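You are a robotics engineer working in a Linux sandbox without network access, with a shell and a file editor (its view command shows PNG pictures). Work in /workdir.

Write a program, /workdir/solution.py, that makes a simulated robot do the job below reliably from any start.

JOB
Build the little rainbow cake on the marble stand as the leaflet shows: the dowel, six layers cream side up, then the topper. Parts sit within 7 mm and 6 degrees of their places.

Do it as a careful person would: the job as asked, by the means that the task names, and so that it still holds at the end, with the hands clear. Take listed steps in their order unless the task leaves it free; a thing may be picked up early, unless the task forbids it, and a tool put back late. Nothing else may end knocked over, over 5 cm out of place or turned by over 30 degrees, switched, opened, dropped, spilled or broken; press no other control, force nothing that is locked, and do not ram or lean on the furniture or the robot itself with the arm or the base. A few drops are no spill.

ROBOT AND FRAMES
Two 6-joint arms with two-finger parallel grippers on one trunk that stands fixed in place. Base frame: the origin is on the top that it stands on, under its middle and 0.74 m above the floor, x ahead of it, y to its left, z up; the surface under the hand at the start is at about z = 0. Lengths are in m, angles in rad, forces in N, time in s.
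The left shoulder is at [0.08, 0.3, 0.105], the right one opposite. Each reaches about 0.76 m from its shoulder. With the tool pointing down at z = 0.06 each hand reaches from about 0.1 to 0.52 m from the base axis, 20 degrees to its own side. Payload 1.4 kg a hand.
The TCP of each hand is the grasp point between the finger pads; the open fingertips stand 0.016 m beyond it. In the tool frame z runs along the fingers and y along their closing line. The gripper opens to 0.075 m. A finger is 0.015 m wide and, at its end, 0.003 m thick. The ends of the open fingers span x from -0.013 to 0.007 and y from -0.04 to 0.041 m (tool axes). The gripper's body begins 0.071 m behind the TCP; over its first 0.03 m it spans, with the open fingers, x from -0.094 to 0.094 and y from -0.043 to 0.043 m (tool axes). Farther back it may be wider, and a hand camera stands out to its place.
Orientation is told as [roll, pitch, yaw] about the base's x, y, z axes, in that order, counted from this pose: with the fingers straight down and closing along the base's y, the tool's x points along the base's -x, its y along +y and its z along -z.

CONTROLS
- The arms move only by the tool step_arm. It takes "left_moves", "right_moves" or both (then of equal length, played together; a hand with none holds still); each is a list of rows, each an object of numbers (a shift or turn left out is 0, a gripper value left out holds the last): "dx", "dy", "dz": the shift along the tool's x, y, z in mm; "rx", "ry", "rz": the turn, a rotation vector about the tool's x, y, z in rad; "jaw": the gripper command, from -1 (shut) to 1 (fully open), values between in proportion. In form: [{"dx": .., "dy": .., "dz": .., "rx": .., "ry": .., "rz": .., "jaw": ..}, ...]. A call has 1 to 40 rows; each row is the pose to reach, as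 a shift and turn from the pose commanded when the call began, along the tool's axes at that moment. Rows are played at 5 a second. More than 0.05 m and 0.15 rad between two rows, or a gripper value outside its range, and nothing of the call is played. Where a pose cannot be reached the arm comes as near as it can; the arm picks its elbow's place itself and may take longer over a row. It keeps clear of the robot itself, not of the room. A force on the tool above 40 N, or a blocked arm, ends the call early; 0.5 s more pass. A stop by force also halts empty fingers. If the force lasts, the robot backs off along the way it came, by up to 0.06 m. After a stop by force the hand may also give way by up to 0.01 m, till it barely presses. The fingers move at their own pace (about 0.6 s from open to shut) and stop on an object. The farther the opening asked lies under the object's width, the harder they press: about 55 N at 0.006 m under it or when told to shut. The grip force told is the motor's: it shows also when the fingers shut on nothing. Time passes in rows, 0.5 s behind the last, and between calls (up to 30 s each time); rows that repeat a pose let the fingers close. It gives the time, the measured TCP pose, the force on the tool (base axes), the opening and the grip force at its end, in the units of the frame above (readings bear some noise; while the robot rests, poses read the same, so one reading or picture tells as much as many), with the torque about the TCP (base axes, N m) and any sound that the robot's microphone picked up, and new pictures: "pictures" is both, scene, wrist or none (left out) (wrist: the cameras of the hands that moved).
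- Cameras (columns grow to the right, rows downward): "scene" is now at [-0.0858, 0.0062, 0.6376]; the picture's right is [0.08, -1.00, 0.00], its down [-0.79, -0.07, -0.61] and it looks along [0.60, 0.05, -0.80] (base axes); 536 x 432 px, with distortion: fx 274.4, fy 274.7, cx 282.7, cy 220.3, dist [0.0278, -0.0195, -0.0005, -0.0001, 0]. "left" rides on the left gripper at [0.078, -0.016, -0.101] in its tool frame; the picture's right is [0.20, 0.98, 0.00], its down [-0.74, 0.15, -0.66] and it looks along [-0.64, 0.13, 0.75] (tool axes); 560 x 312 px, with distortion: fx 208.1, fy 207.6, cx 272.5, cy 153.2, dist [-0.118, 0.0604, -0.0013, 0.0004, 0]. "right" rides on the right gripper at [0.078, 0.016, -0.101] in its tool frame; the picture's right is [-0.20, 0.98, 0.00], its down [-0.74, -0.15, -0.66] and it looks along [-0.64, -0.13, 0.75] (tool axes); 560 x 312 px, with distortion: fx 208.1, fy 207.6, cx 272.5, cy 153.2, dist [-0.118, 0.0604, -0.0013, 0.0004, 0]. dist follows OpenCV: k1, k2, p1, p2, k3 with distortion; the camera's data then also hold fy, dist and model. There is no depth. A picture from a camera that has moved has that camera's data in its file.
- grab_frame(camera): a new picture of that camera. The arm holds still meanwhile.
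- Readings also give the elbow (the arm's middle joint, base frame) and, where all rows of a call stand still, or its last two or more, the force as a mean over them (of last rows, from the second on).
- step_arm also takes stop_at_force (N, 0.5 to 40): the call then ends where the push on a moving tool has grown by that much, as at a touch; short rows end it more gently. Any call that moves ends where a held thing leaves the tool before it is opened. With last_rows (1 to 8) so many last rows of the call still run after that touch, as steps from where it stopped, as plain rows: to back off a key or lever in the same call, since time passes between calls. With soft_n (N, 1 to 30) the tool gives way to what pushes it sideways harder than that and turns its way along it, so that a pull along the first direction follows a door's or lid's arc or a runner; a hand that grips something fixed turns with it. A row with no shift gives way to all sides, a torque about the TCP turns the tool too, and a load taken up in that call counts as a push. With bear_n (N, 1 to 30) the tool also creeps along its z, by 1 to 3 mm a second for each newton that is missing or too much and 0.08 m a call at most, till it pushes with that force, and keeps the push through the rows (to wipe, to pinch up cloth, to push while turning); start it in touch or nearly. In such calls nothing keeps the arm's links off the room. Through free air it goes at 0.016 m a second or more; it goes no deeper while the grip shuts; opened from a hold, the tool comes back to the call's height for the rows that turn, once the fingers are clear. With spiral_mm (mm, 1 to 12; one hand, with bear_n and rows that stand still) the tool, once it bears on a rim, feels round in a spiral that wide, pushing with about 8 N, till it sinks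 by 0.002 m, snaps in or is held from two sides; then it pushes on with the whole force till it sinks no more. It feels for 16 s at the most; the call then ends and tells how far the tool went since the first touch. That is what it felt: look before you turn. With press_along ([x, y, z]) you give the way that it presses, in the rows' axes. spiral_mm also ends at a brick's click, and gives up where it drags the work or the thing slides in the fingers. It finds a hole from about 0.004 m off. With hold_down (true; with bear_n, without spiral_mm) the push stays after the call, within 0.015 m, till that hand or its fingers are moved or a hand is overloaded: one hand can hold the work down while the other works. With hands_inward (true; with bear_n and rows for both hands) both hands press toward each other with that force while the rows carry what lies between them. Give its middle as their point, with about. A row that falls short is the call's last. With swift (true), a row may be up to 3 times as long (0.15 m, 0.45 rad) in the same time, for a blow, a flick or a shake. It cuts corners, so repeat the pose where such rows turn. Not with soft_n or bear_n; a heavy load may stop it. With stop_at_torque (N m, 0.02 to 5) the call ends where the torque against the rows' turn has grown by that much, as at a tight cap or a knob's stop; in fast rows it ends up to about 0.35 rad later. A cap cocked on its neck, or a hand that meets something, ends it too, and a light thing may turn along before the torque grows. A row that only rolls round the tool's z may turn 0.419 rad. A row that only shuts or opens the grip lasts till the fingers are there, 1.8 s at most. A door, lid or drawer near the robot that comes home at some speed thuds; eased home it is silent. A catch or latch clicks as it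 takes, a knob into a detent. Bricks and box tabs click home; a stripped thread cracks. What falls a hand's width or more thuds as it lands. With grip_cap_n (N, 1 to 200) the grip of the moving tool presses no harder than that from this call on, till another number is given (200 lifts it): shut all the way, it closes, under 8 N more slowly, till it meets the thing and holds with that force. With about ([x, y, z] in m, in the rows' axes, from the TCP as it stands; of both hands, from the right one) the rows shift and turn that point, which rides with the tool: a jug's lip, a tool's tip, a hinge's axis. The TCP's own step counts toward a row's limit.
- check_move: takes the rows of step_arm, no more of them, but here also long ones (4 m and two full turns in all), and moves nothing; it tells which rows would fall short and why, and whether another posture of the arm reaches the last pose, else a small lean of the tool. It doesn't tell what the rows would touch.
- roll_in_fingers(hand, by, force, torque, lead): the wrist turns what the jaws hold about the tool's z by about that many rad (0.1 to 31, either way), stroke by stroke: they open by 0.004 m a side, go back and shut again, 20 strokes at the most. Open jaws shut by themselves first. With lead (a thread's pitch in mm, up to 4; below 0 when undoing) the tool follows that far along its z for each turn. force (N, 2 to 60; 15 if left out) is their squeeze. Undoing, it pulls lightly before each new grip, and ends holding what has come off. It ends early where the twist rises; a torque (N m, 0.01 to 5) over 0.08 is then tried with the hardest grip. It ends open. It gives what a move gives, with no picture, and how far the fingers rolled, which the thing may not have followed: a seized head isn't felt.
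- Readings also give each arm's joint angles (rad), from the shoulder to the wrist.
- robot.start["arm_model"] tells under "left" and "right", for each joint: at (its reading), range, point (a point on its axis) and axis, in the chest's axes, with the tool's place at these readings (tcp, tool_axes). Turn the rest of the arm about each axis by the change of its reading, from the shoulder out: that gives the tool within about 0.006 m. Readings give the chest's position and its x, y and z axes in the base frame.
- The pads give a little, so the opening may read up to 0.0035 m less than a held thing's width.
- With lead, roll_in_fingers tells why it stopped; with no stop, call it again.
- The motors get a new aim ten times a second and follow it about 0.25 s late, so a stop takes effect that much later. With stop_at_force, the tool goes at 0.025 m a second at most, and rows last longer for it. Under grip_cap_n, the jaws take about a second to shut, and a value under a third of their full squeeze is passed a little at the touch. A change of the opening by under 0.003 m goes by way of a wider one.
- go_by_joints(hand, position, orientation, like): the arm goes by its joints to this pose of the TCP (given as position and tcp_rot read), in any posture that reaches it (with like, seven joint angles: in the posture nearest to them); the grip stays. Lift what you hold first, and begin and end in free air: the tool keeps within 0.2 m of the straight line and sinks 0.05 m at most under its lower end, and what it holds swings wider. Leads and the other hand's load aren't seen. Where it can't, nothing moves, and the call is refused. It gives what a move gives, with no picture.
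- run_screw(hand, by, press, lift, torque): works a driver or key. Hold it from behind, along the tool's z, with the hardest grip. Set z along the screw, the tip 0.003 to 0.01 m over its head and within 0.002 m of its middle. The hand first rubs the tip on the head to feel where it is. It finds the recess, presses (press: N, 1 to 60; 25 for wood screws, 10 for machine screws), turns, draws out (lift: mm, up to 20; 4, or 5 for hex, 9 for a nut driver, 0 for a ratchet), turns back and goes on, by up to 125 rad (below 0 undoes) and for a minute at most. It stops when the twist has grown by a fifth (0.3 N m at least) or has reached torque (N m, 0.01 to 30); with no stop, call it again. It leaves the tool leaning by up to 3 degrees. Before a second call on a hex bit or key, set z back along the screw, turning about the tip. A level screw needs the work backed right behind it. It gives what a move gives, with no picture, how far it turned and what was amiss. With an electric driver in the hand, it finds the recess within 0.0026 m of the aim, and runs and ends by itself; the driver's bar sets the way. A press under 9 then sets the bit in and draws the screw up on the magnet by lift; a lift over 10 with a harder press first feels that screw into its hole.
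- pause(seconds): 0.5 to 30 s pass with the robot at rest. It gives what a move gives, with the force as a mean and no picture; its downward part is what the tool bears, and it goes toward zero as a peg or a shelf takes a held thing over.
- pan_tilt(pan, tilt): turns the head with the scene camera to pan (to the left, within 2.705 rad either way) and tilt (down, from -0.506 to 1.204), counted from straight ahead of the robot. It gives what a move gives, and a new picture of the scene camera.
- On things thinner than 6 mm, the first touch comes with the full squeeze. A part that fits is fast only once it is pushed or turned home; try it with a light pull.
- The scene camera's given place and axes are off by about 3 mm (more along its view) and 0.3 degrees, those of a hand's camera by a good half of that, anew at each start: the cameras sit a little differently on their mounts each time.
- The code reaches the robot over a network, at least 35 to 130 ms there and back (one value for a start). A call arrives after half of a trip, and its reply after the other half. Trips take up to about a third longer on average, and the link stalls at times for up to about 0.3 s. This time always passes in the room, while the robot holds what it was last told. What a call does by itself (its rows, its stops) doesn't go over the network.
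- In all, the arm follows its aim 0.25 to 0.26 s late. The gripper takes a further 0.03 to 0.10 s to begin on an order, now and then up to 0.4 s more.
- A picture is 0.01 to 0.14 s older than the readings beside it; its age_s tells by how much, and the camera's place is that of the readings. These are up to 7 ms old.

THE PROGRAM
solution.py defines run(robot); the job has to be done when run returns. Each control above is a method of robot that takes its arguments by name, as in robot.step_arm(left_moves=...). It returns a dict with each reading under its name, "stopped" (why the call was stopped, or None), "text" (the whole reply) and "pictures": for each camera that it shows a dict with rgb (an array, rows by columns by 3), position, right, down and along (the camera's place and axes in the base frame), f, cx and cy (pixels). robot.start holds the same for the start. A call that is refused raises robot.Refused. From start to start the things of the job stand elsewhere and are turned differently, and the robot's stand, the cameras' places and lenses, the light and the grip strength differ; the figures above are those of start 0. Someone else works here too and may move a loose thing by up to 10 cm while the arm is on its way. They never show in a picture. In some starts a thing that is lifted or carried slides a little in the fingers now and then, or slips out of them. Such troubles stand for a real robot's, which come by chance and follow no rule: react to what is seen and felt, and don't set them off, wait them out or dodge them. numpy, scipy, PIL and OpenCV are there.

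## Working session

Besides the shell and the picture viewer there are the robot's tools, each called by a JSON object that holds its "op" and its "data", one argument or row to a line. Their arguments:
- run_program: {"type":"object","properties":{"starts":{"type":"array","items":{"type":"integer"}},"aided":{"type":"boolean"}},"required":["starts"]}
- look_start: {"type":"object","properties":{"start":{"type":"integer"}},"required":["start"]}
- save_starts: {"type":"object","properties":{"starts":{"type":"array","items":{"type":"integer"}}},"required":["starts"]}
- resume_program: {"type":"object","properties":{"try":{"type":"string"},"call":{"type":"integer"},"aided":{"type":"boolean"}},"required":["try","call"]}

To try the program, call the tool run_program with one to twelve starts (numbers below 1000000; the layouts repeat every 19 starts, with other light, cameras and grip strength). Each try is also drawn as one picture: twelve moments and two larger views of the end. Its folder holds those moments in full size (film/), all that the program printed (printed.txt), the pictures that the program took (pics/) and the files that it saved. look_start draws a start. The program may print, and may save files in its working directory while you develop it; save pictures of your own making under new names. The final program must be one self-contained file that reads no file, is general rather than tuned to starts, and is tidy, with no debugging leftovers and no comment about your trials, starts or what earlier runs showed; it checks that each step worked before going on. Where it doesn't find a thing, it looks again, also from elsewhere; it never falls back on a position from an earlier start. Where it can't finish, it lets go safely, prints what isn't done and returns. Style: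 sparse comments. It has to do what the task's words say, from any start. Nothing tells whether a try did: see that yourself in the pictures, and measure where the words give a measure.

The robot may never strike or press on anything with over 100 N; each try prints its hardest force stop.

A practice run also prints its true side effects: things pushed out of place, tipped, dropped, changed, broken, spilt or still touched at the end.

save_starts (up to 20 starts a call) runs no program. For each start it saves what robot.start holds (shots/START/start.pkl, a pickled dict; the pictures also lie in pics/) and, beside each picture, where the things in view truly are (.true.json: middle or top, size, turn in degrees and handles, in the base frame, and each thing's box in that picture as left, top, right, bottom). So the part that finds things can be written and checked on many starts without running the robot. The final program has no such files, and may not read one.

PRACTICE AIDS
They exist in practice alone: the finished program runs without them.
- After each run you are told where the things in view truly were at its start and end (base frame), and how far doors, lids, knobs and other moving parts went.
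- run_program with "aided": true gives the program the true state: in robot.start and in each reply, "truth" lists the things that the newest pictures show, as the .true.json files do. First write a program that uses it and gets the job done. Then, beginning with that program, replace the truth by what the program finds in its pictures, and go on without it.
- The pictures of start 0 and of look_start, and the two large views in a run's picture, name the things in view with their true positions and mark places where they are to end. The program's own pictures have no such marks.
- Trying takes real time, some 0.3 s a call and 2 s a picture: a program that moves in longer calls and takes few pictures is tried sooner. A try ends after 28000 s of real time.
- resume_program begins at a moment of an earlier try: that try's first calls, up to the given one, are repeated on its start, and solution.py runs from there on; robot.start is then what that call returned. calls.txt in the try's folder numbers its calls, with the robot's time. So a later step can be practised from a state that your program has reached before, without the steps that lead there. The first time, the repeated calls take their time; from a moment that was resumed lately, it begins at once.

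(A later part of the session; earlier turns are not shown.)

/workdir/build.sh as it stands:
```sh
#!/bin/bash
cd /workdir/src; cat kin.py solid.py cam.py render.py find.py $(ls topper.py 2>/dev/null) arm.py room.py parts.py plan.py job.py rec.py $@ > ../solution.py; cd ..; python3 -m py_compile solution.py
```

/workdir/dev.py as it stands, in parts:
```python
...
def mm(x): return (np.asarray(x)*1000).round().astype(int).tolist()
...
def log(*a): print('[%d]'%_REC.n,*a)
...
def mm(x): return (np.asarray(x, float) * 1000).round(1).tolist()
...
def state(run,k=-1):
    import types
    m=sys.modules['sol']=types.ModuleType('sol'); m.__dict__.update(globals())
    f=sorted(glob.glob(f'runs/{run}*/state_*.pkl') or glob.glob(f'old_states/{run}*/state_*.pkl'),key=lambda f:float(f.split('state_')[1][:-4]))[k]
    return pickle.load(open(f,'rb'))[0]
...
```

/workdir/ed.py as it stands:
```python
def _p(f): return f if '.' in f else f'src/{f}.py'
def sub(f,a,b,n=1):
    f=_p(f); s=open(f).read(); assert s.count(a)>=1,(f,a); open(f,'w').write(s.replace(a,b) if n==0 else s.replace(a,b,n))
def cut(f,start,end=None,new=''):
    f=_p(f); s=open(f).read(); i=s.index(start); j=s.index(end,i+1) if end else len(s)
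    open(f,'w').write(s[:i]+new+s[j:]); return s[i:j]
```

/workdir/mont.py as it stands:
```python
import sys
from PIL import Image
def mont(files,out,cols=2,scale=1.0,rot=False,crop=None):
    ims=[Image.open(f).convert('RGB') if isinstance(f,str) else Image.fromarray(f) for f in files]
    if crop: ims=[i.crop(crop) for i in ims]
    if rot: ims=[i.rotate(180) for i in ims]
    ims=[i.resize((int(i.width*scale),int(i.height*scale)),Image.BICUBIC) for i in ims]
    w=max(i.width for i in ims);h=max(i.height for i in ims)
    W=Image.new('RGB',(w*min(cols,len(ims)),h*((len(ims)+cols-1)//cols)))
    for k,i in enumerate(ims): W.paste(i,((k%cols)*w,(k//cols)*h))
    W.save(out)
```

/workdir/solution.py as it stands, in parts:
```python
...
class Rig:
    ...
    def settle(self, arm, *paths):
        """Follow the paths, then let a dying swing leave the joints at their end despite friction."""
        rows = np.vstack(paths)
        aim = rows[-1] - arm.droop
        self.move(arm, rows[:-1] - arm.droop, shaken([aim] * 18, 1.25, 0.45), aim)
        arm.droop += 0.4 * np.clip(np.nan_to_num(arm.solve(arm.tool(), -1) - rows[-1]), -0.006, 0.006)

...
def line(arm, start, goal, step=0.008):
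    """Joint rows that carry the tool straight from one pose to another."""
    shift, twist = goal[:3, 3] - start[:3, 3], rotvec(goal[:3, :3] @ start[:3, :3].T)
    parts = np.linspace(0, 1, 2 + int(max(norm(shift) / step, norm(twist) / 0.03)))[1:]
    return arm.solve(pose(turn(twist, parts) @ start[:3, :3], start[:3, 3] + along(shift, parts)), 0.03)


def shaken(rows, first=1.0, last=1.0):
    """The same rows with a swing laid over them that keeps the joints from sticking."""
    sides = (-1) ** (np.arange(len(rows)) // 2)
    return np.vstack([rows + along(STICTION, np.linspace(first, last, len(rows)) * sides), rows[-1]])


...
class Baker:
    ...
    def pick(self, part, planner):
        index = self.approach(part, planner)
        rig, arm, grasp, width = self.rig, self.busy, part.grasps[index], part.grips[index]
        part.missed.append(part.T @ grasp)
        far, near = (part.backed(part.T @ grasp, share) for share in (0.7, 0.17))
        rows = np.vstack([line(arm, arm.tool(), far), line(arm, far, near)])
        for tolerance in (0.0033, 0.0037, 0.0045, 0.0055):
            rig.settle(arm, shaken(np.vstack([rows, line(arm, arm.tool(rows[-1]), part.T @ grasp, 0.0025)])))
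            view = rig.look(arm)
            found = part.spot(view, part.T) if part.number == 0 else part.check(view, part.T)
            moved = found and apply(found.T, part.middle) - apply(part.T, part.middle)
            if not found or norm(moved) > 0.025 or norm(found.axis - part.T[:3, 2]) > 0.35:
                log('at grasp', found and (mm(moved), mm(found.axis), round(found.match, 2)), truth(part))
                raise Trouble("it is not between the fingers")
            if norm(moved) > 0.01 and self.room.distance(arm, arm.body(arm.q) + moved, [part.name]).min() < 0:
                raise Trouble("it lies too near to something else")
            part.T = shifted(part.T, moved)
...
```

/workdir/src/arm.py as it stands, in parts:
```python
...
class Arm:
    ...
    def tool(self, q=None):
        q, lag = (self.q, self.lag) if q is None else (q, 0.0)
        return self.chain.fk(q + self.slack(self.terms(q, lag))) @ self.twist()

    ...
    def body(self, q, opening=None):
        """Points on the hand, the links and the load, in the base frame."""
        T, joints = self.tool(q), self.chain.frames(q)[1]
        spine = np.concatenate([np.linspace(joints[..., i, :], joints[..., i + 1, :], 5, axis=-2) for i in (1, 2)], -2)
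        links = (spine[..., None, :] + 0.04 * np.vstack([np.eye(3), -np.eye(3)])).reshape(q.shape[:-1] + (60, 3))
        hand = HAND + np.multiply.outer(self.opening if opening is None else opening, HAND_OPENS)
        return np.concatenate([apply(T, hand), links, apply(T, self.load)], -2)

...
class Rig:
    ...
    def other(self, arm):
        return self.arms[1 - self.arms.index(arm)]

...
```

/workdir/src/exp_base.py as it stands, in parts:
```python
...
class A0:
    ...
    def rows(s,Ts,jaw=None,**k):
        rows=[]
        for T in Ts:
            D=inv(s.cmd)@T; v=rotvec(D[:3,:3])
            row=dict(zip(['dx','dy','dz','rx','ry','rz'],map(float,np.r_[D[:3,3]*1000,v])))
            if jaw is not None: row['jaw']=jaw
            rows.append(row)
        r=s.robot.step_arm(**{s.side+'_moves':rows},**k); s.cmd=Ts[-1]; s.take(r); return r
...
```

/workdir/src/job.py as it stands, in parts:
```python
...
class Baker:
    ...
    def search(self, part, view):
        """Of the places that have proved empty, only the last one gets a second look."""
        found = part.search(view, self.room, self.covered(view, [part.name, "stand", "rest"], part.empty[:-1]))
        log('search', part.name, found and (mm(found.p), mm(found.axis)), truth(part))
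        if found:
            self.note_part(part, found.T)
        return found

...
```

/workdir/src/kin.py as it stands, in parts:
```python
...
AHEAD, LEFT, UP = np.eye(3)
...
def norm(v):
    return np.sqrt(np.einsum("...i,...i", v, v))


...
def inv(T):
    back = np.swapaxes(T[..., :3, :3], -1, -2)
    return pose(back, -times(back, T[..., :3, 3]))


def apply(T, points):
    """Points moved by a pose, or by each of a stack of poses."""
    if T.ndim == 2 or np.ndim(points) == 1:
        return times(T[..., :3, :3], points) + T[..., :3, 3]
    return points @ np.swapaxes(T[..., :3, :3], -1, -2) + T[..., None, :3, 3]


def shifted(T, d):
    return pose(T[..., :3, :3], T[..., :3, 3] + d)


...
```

View /workdir/runs/036_start131/film/03_82s.png

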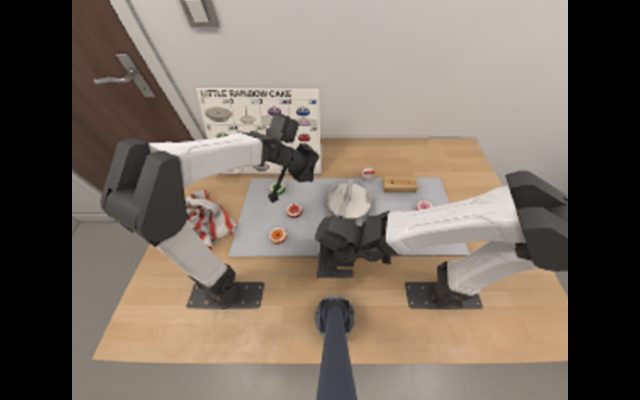

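```bash
cd /workdir && cat > t104.py <<'E'
import glob,re,numpy as np
L=[]
for f in sorted(glob.glob('runs/03[3-9]*/log.txt')):
    for l in open(f):
        m=re.search(r'choose (\w+)',l)
        if m: name=m.group(1)
        m=re.search(r'at grasp (\[.*?\]) (\[.*?\]).* off (\[.*?\]) lag (\[.*?\])',l)
        if m:
            lag=np.abs(eval(m.group(4))); L.append(lag.max())
            if lag.max()>16: print(f[5:18],name,m.group(1),m.group(2),m.group(3),m.group(4))
print(len(L),np.percentile(L,[50,80,90,95]))
from dev import *
b=state('036_start138',7); a=b.busy;o=b.rig.other(a)
A,B=a.body(a.q),o.body(o.q); d=norm(A[:,None]-B); i,j=np.unravel_index(d.argmin(),d.shape); print(mm(d.min()),mm(apply(inv(a.tool()),A[i])),mm(apply(inv(o.tool()),B[j])),a.q,o.q)
E
python3 t104.py
```

```text
035_start127/ yellow [162.7, -204.9, 7.6] [-5.3, -17.6, 999.8] [1.4, 0.7, 1.1] [-1.7, 7.8, -16.8, 8.2, -0.4, -3.5]
035_start128/ dowel [170.4, -57.8, 13.0] [-19.5, 999.8, 0.0] [-0.4, -0.6, 3.8] [0.6, 17.6, 0.3, -9.7, 1.3, 2.4]
035_start128/ dowel [170.1, -57.8, 13.0] [-19.5, 999.8, 0.0] [-0.4, -0.4, 3.8] [0.9, 21.3, -0.4, -10.7, 5.9, 0.5]
035_start128/ dowel [166.7, -52.1, 13.0] [-7.3, 1000.0, 0.0] [-1.3, -2.0, 2.2] [2.2, 2.0, 3.5, -20.0, -6.4, -2.3]
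035_start131/ purple [173.1, -3.7, 10.1] [-236.2, 19.0, 971.5] [-5.0, -3.9, 6.2] [-5.9, 10.7, 2.5, -41.0, 2.3, -2.2]
035_start131/ purple [171.9, -3.1, 10.2] [-234.5, 20.6, 971.9] [-4.5, -3.7, 5.6] [-6.2, 11.9, 7.6, -53.9, 8.7, 2.1]
035_start131/ purple [172.7, -3.6, 10.2] [-236.0, 20.0, 971.5] [-4.8, -3.8, 5.8] [-4.6, 17.7, 5.1, -52.2, 6.0, -1.0]
035_start131/ purple [172.4, -3.3, 10.0] [-235.3, 19.0, 971.7] [-4.7, -3.7, 5.8] [-5.6, 17.2, 9.2, -55.8, 9.1, 0.4]
035_start131/ blue [266.6, -220.8, 9.5] [27.0, 3.3, 999.6] [-4.3, -0.4, -0.3] [-3.6, 9.2, 6.6, -31.3, -1.3, 0.9]
036_start128/ yellow [256.4, -203.2, 8.7] [38.1, -6.5, 999.3] [-4.8, 0.6, 0.9] [-1.6, 0.5, 4.3, -17.3, 4.3, -1.8]
036_start131/ purple [172.9, -3.4, 9.9] [-241.3, 12.7, 970.4] [-5.5, -4.1, 6.1] [-5.8, 13.4, 2.9, -44.4, 3.5, -1.3]
036_start131/ purple [171.7, -3.1, 9.8] [-239.9, 15.3, 970.7] [-5.3, -4.0, 5.9] [-7.1, 15.6, 5.7, -53.9, 7.5, 0.4]
036_start131/ purple [172.9, -3.4, 9.9] [-241.3, 15.0, 970.3] [-5.3, -4.1, 6.3] [-6.0, 19.7, 6.5, -55.1, 2.1, -0.1]
036_start131/ purple [172.7, -3.5, 9.6] [-242.7, 14.4, 970.0] [-5.3, -4.0, 6.1] [-5.7, 24.4, 4.4, -52.8, 7.5, 1.4]
036_start131/ purple [172.1, -2.5, 9.2] [-259.5, 25.6, 965.4] [-7.2, -3.8, 4.9] [-5.5, 10.8, 5.1, -35.4, -11.2, -4.8]
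036_start131/ purple [172.6, -2.5, 9.3] [-260.7, 29.0, 965.0] [-7.1, -3.8, 4.8] [-2.7, 19.9, 7.6, -53.6, -18.8, -3.2]
036_start131/ purple [173.0, -2.8, 9.5] [-259.5, 29.5, 965.3] [-7.1, -3.8, 4.7] [0.0, 24.5, 7.1, -53.5, -18.0, -5.6]
036_start131/ purple [172.6, -2.4, 9.3] [-260.7, 28.5, 965.0] [-6.8, -3.8, 4.6] [-1.0, 21.6, 11.9, -59.6, -20.7, -3.8]
036_start131/ blue [267.6, -220.2, 7.6] [47.5, 12.8, 998.8] [-2.8, -3.6, 0.2] [-2.1, 16.3, 11.5, -40.9, -5.7, -5.6]
036_start138/ topper [377.3, -353.6, 38.9] [293.1, -779.8, -553.1] [-0.6, 2.3, 2.3] [6.5, 13.4, 4.4, -31.8, -2.6, 1.9]
396 [ 5.2  8.3 10.8 16.2]
59.2 [-42.9, 41.3, -165.2] [-57.4, -54.5, -48.8] [ 0.6834 -0.2709  2.2304  0.6582  2.2347  0.6265] [0.8668 0.113  1.5465 0.9114 1.5313 0.0334]
```

```bash
cd /workdir && python3 - <<'E'
from ed import *
sub('job','''        rows = np.vstack([line(arm, arm.tool(), far), line(arm, far, near)])
        for tolerance in (0.0033, 0.0037, 0.0045, 0.0055):
            rig.settle(arm, shaken(np.vstack([rows, line(arm, arm.tool(rows[-1]), part.T @ grasp, 0.0025)])))
''','''        rows, higher = np.vstack([line(arm, arm.tool(), far), line(arm, far, near)]), 0.0
        for tolerance in (0.0033, 0.0037, 0.0045, 0.0055):
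            goal = shifted(part.T @ grasp, higher * UP)
            rig.settle(arm, shaken(np.vstack([rows, line(arm, arm.tool(rows[-1]), goal, 0.0025)])))
            # A fingertip that bears on the table holds the joints back.
            higher += 0.6 * (0.005 - higher) * (np.abs(arm.aim - arm.q).max() > 0.025)
''')
E
./build.sh && cat final.py && python3 final.py && wc solution.py && cat src/kin.py src/solid.py src/cam.py
```

```text
import re, ast, collections, sys
src=''.join(open(f'src/{f}.py').read() for f in 'kin solid cam render find topper arm room parts plan job'.split())
lines=[l for l in src.split('\n') if not re.match(r'\s*(log|trouble_hook|checkpoint)\(',l)]
s='\n'.join(lines).replace('self.room.stand is not None or persist','persist')
s='''"""Builds the rainbow cake: the dowel, six layers from purple up to red, then the topper.

One hand carries each part while the other hand's camera watches from the side.
"""
'''+s
tree=ast.parse(s)
words=collections.Counter(re.findall(r'[A-Za-z_]\w*',re.sub(r'""".*?"""|#.*?\n','\n',s,flags=re.S)))
defined=set()
for n in ast.walk(tree):
    if isinstance(n,(ast.FunctionDef,ast.ClassDef)): defined.add(n.name)
    elif isinstance(n,ast.Name) and isinstance(n.ctx,ast.Store): defined.add(n.id)
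    elif isinstance(n,ast.Attribute) and isinstance(n.ctx,ast.Store): defined.add(n.attr)
    elif isinstance(n,ast.arg): defined.add(n.arg)
print('used once:',sorted(n for n in defined if words[n]==1))
for f in ast.walk(tree):
    if isinstance(f,ast.FunctionDef):
        st={n.id for n in ast.walk(f) if isinstance(n,ast.Name) and isinstance(n.ctx,ast.Store)}|{a.arg for a in f.args.args}
        ld={n.id for n in ast.walk(f) if isinstance(n,ast.Name) and isinstance(n.ctx,ast.Load)}
        u=st-ld-{'_','self'}
        if u: print('unused in',f.name,u)
for w in ('truth','mm','open','pickle'): 
    if words[w]: print('LEFT',w,words[w])
print(len(s.split('\n')),'lines; longest',max(map(len,s.split('\n'))))
open(sys.argv[1] if len(sys.argv)>1 else 'solution.py','w').write(s)
used once: ['__lt__', 'run']
2133 lines; longest 141
  2132  13387 108532 solution.py
import itertools

import cv2
import numpy as np
from scipy import ndimage
from scipy.optimize import least_squares
from scipy.spatial import cKDTree
from scipy.spatial.transform import Rotation

AHEAD, LEFT, UP = np.eye(3)
TOOL_DOWN = np.diag([-1.0, 1.0, -1.0])
MOVING = [0, 1, 3, 4, 5, 6]


def norm(v):
    return np.sqrt(np.einsum("...i,...i", v, v))


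def unit(v):
    return v / norm(v)[..., None]


def along(axis, amount):
    return np.asarray(amount, float)[..., None] * axis


def across(ray):
    return unit(np.cross(ray, UP))


def rot(v):
    v = np.asarray(v, float)
    angle = norm(v)[..., None, None] + 1e-12
    K = v[..., [[0, 2, 1], [2, 0, 0], [1, 0, 0]]] * [[0, -1, 1], [1, 0, -1], [-1, 1, 0]] / angle
    return np.eye(3) + np.sin(angle) * K + (1 - np.cos(angle)) * K @ K


def turn(axis, angle):
    return rot(along(axis, angle))


def rotvec(R):
    return Rotation.from_matrix(R).as_rotvec()


def swing(a, b):
    """The shortest turn that takes direction a to b."""
    axis = np.cross(a, b) + 1e-12 * AHEAD
    return turn(unit(axis), np.arctan2(norm(axis), a @ b))


def angle_about(axis, a, b):
    flat = (a * b).sum(-1) - (a * axis).sum(-1) * (b * axis).sum(-1)
    return np.arctan2((np.cross(a, b) * axis).sum(-1), flat)


def times(R, v):
    return np.einsum("...ij,...j->...i", R, v)


def pose(R=np.eye(3), p=(0, 0, 0)):
    T = np.zeros(np.broadcast_shapes(R.shape[:-2], np.shape(p)[:-1]) + (4, 4))
    T[..., :3, :3], T[..., :3, 3], T[..., 3, 3] = R, p, 1
    return T


def inv(T):
    back = np.swapaxes(T[..., :3, :3], -1, -2)
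    return pose(back, -times(back, T[..., :3, 3]))


def apply(T, points):
    """Points moved by a pose, or by each of a stack of poses."""
    if T.ndim == 2 or np.ndim(points) == 1:
        return times(T[..., :3, :3], points) + T[..., :3, 3]
    return points @ np.swapaxes(T[..., :3, :3], -1, -2) + T[..., None, :3, 3]


def shifted(T, d):
    return pose(T[..., :3, :3], T[..., :3, 3] + d)


def circle(n, whole=2 * np.pi):
    return np.arange(n) * whole / n


def ring(radius, z, n):
    a = circle(n)
    return np.stack([radius * np.cos(a), radius * np.sin(a), np.full(n, z)], 1)


def grid(*values):
    return np.array(list(itertools.product(*values))).T


def tipped(toward, tilt, spin):
    return turn(UP, toward) @ turn(LEFT, tilt) @ turn(UP, spin)


def tool_axes(heading, lean):
    """Fingers down, their tips swung out by lean toward the heading."""
    return turn(UP, heading) @ turn(-LEFT, lean) @ TOOL_DOWN


def reached(q):
    return np.isfinite(q).all(-1)


class Chain:
    """A turning foot, three parallel hinges and two wrist axes that cross."""

    def __init__(self, model, chest):
        self.at = np.array(model["at"])[MOVING]
        self.low, self.high = np.array(model["range"])[MOVING].T
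        self.points = apply(chest, np.array(model["point"])[MOVING])
        self.axes = unit(np.array(model["axis"])[MOVING] @ chest[:3, :3].T)
        self.tool = chest @ pose(rot(rotvec(np.array(model["tool_axes"]).T)), model["tcp"])
        self.foot = self.points[0]
        self.points[4] += self.axes[4] * ((self.points[5] - self.points[4]) @ self.axes[4])

    def frames(self, q):
        turns = turn(self.axes, q - self.at)
        steps = pose(turns, self.points - times(turns, self.points))
        for i in range(1, 6):
            steps[..., i, :, :] = steps[..., i - 1, :, :] @ steps[..., i, :, :]
        R = steps[..., :3, :3]
        return steps[..., 5, :, :] @ self.tool, times(R, self.points) + steps[..., :3, 3], times(R, self.axes)

    def fk(self, q):
        return self.frames(q)[0]

    def jacobian(self, q):
        T, points, axes = self.frames(q)
        return T, np.vstack([np.cross(axes, T[:3, 3] - points).T, axes.T])

    def bearing(self, p):
        return angle_about(UP, AHEAD, p - self.foot)

    def ik(self, goal):
        """Joint angles for the goal, limits aside; NaN where it is too far."""
        _, shoulder, elbow, wrist, cross, _ = self.points
        spin, hinge, _, _, side, roll = self.axes
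        moved = goal @ inv(self.tool)
        heading = angle_about(spin, cross - self.foot, apply(moved, cross) - self.foot)
        moved = pose(turn(spin, -heading), self.foot) @ shifted(moved, -self.foot)
        new_roll = moved[..., :3, :3] @ roll
        new_side = unit(np.cross(hinge, new_roll)) * np.sign(np.cross(hinge, roll) @ side)
        pitch = angle_about(hinge, side, new_side)
        span = apply(moved, cross) - turn(hinge, pitch) @ (cross - wrist) - shoulder
        upper, fore = elbow - shoulder, wrist - elbow
        cosine = (norm(span) ** 2 - upper @ upper - fore @ fore) / (2 * norm(upper) * norm(fore))
        bend = np.arccos(np.where(np.abs(cosine) < 1, cosine, np.nan)) - angle_about(hinge, upper, fore)
        lift = angle_about(hinge, upper + turn(hinge, bend) @ fore, span)
        return self.at + np.stack([heading, lift, bend, pitch - lift - bend,
                                   angle_about(new_side, turn(hinge, pitch) @ roll, new_roll),
                                   angle_about(new_roll, new_side, moved[..., :3, :3] @ side)], -1)


def outside(gaps):
    return norm(np.maximum(gaps, 0)) + np.minimum(gaps.max(-1), 0)


class Box:
    def __init__(self, T, half):
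        self.back, self.half = inv(T), half
        self.hull = apply(T, grid(*[(-1, 1)] * 3).T * half)

    def distance(self, points):
        return outside(np.abs(apply(self.back, points)) - self.half)

    def hides(self, eye, points):
        """Whether the lines of sight to the points pass through the face at -x, or close by it."""
        eye, points = apply(self.back, eye), apply(self.back, points)
        share = (eye[0] + self.half[0]) / (eye[0] - points[..., :1] + 1e-9)
        return ((np.abs(share - 0.5) < 0.5) & (np.abs(eye + share * (points - eye)) - 0.01 < self.half)).all(-1)


class Cylinder:
    def __init__(self, T, radius, height):
        self.back, self.half = inv(T @ pose(p=height / 2 * UP)), (radius, height / 2)
        self.hull = apply(T, np.vstack([ring(radius, 0, 16), ring(radius, height, 16)]))

    def distance(self, points):
        local = apply(self.back, points)
        return outside(np.stack([norm(local[..., :2]), np.abs(local[..., 2])], -1) - self.half)


def blur(image, sigma):
    return cv2.GaussianBlur(image, (0, 0), sigma, borderType=cv2.BORDER_REPLICATE)


def saturation(rgb):
    return (rgb.max(-1) - rgb.min(-1)) / (rgb.max(-1) + 10)


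def plainness(rgb):
    return np.clip((0.36 - saturation(rgb)) / 0.14, 0, 1)


def balanced(rgb):
    """The picture with its pale, plain areas brought to one tint and brightness."""
    some, tint = blur(rgb, 1.5)[::4, ::4], [1.04, 1.0, 0.96]
    white = np.percentile(some.min(-1), 90) + 1
    plain = some[(saturation(some) < 0.22) & (some.min(-1) > 0.6 * white)]
    cast = np.median(np.vstack([plain / plain.mean(-1, keepdims=True), [tint] * 500]), 0)
    return rgb * (tint / cast * np.clip(170 / white, 0.8, 1.4)).astype(np.float32)


class View:
    """One picture with its lens; T is the camera's pose in the base frame. Nothing is sought behind the screen."""

    def __init__(self, picture):
        self.rgb = balanced(np.asarray(picture["rgb"], np.float32))
        self.h, self.w = self.rgb.shape[:2]
        self.f = np.array([picture["f"], picture.get("fy", picture["f"])])
        self.c = np.array([picture["cx"], picture["cy"]])
        self.dist = np.array(picture.get("dist", np.zeros(5)), float)
        axes = np.array([picture["right"], picture["down"], picture["along"]]).T
        self.told = pose(Rotation.from_matrix(axes).as_matrix(), picture["position"])
        self.T, self.arm, self.screen = self.told, None, None
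        self.robot = self.dark_masses()

    def dark_masses(self):
        """Mask of the robot's black parts."""
        smooth = blur(self.rgb, 0.8)
        high, low = smooth.max(-1), smooth.min(-1)
        dark = ((high < 0.5 * np.percentile(low, 90)) & (high - low < 0.2 * high + 4)).astype(np.uint8)
        _, labels, stats, _ = cv2.connectedComponentsWithStats(cv2.morphologyEx(dark, cv2.MORPH_OPEN, np.ones((3, 3))))
        large = stats[:, cv2.CC_STAT_AREA] > 700
        large[0] = False
        return cv2.dilate(large[labels].astype(np.uint8), np.ones((5, 5))) > 0

    def pixels(self, local):
        x, y = np.moveaxis(np.clip(local[..., :2] / np.maximum(local[..., 2:], 1e-3), -3, 3), -1, 0)
        k1, k2, p1, p2, k3 = self.dist
        r2 = x * x + y * y
        k = 1 + r2 * (k1 + r2 * (k2 + r2 * k3))
        u = x * k + 2 * p1 * x * y + p2 * (r2 + 2 * x * x)
        v = y * k + p1 * (r2 + 2 * y * y) + 2 * p2 * x * y
        return np.stack([u, v], -1) * self.f + self.c

    def project(self, points):
        return self.pixels(apply(inv(self.T), points))

    def rays(self, uv):
        """Unit rays in the camera's axes."""
        uv = np.asarray(uv, float)
        K = np.array([[self.f[0], 0, self.c[0]], [0, self.f[1], self.c[1]], [0, 0, 1]])
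        xy = cv2.undistortPoints(uv.reshape(-1, 1, 2), K, self.dist).reshape(uv.shape)
        return unit(np.concatenate([xy, np.ones(uv.shape[:-1] + (1,))], -1))

    def at_height(self, uv, z):
        d = self.rays(uv) @ self.T[:3, :3].T
        return self.T[:3, 3] + d * (z - self.T[2, 3]) / d[..., 2:]

    def inside(self, uv, margin=0):
        return np.all((uv >= margin) & (uv <= np.array([self.w, self.h]) - 1 - margin), -1)


def sample(view, points, image=None):
    uv = view.project(points).astype(np.float32)
    flat = uv.reshape(len(uv), -1, 2)
    image = view.rgb if image is None else image
    values = cv2.remap(image, flat[..., 0], flat[..., 1], cv2.INTER_LINEAR, borderMode=cv2.BORDER_REPLICATE)
    return values.reshape(uv.shape[:-1] + image.shape[2:])
```

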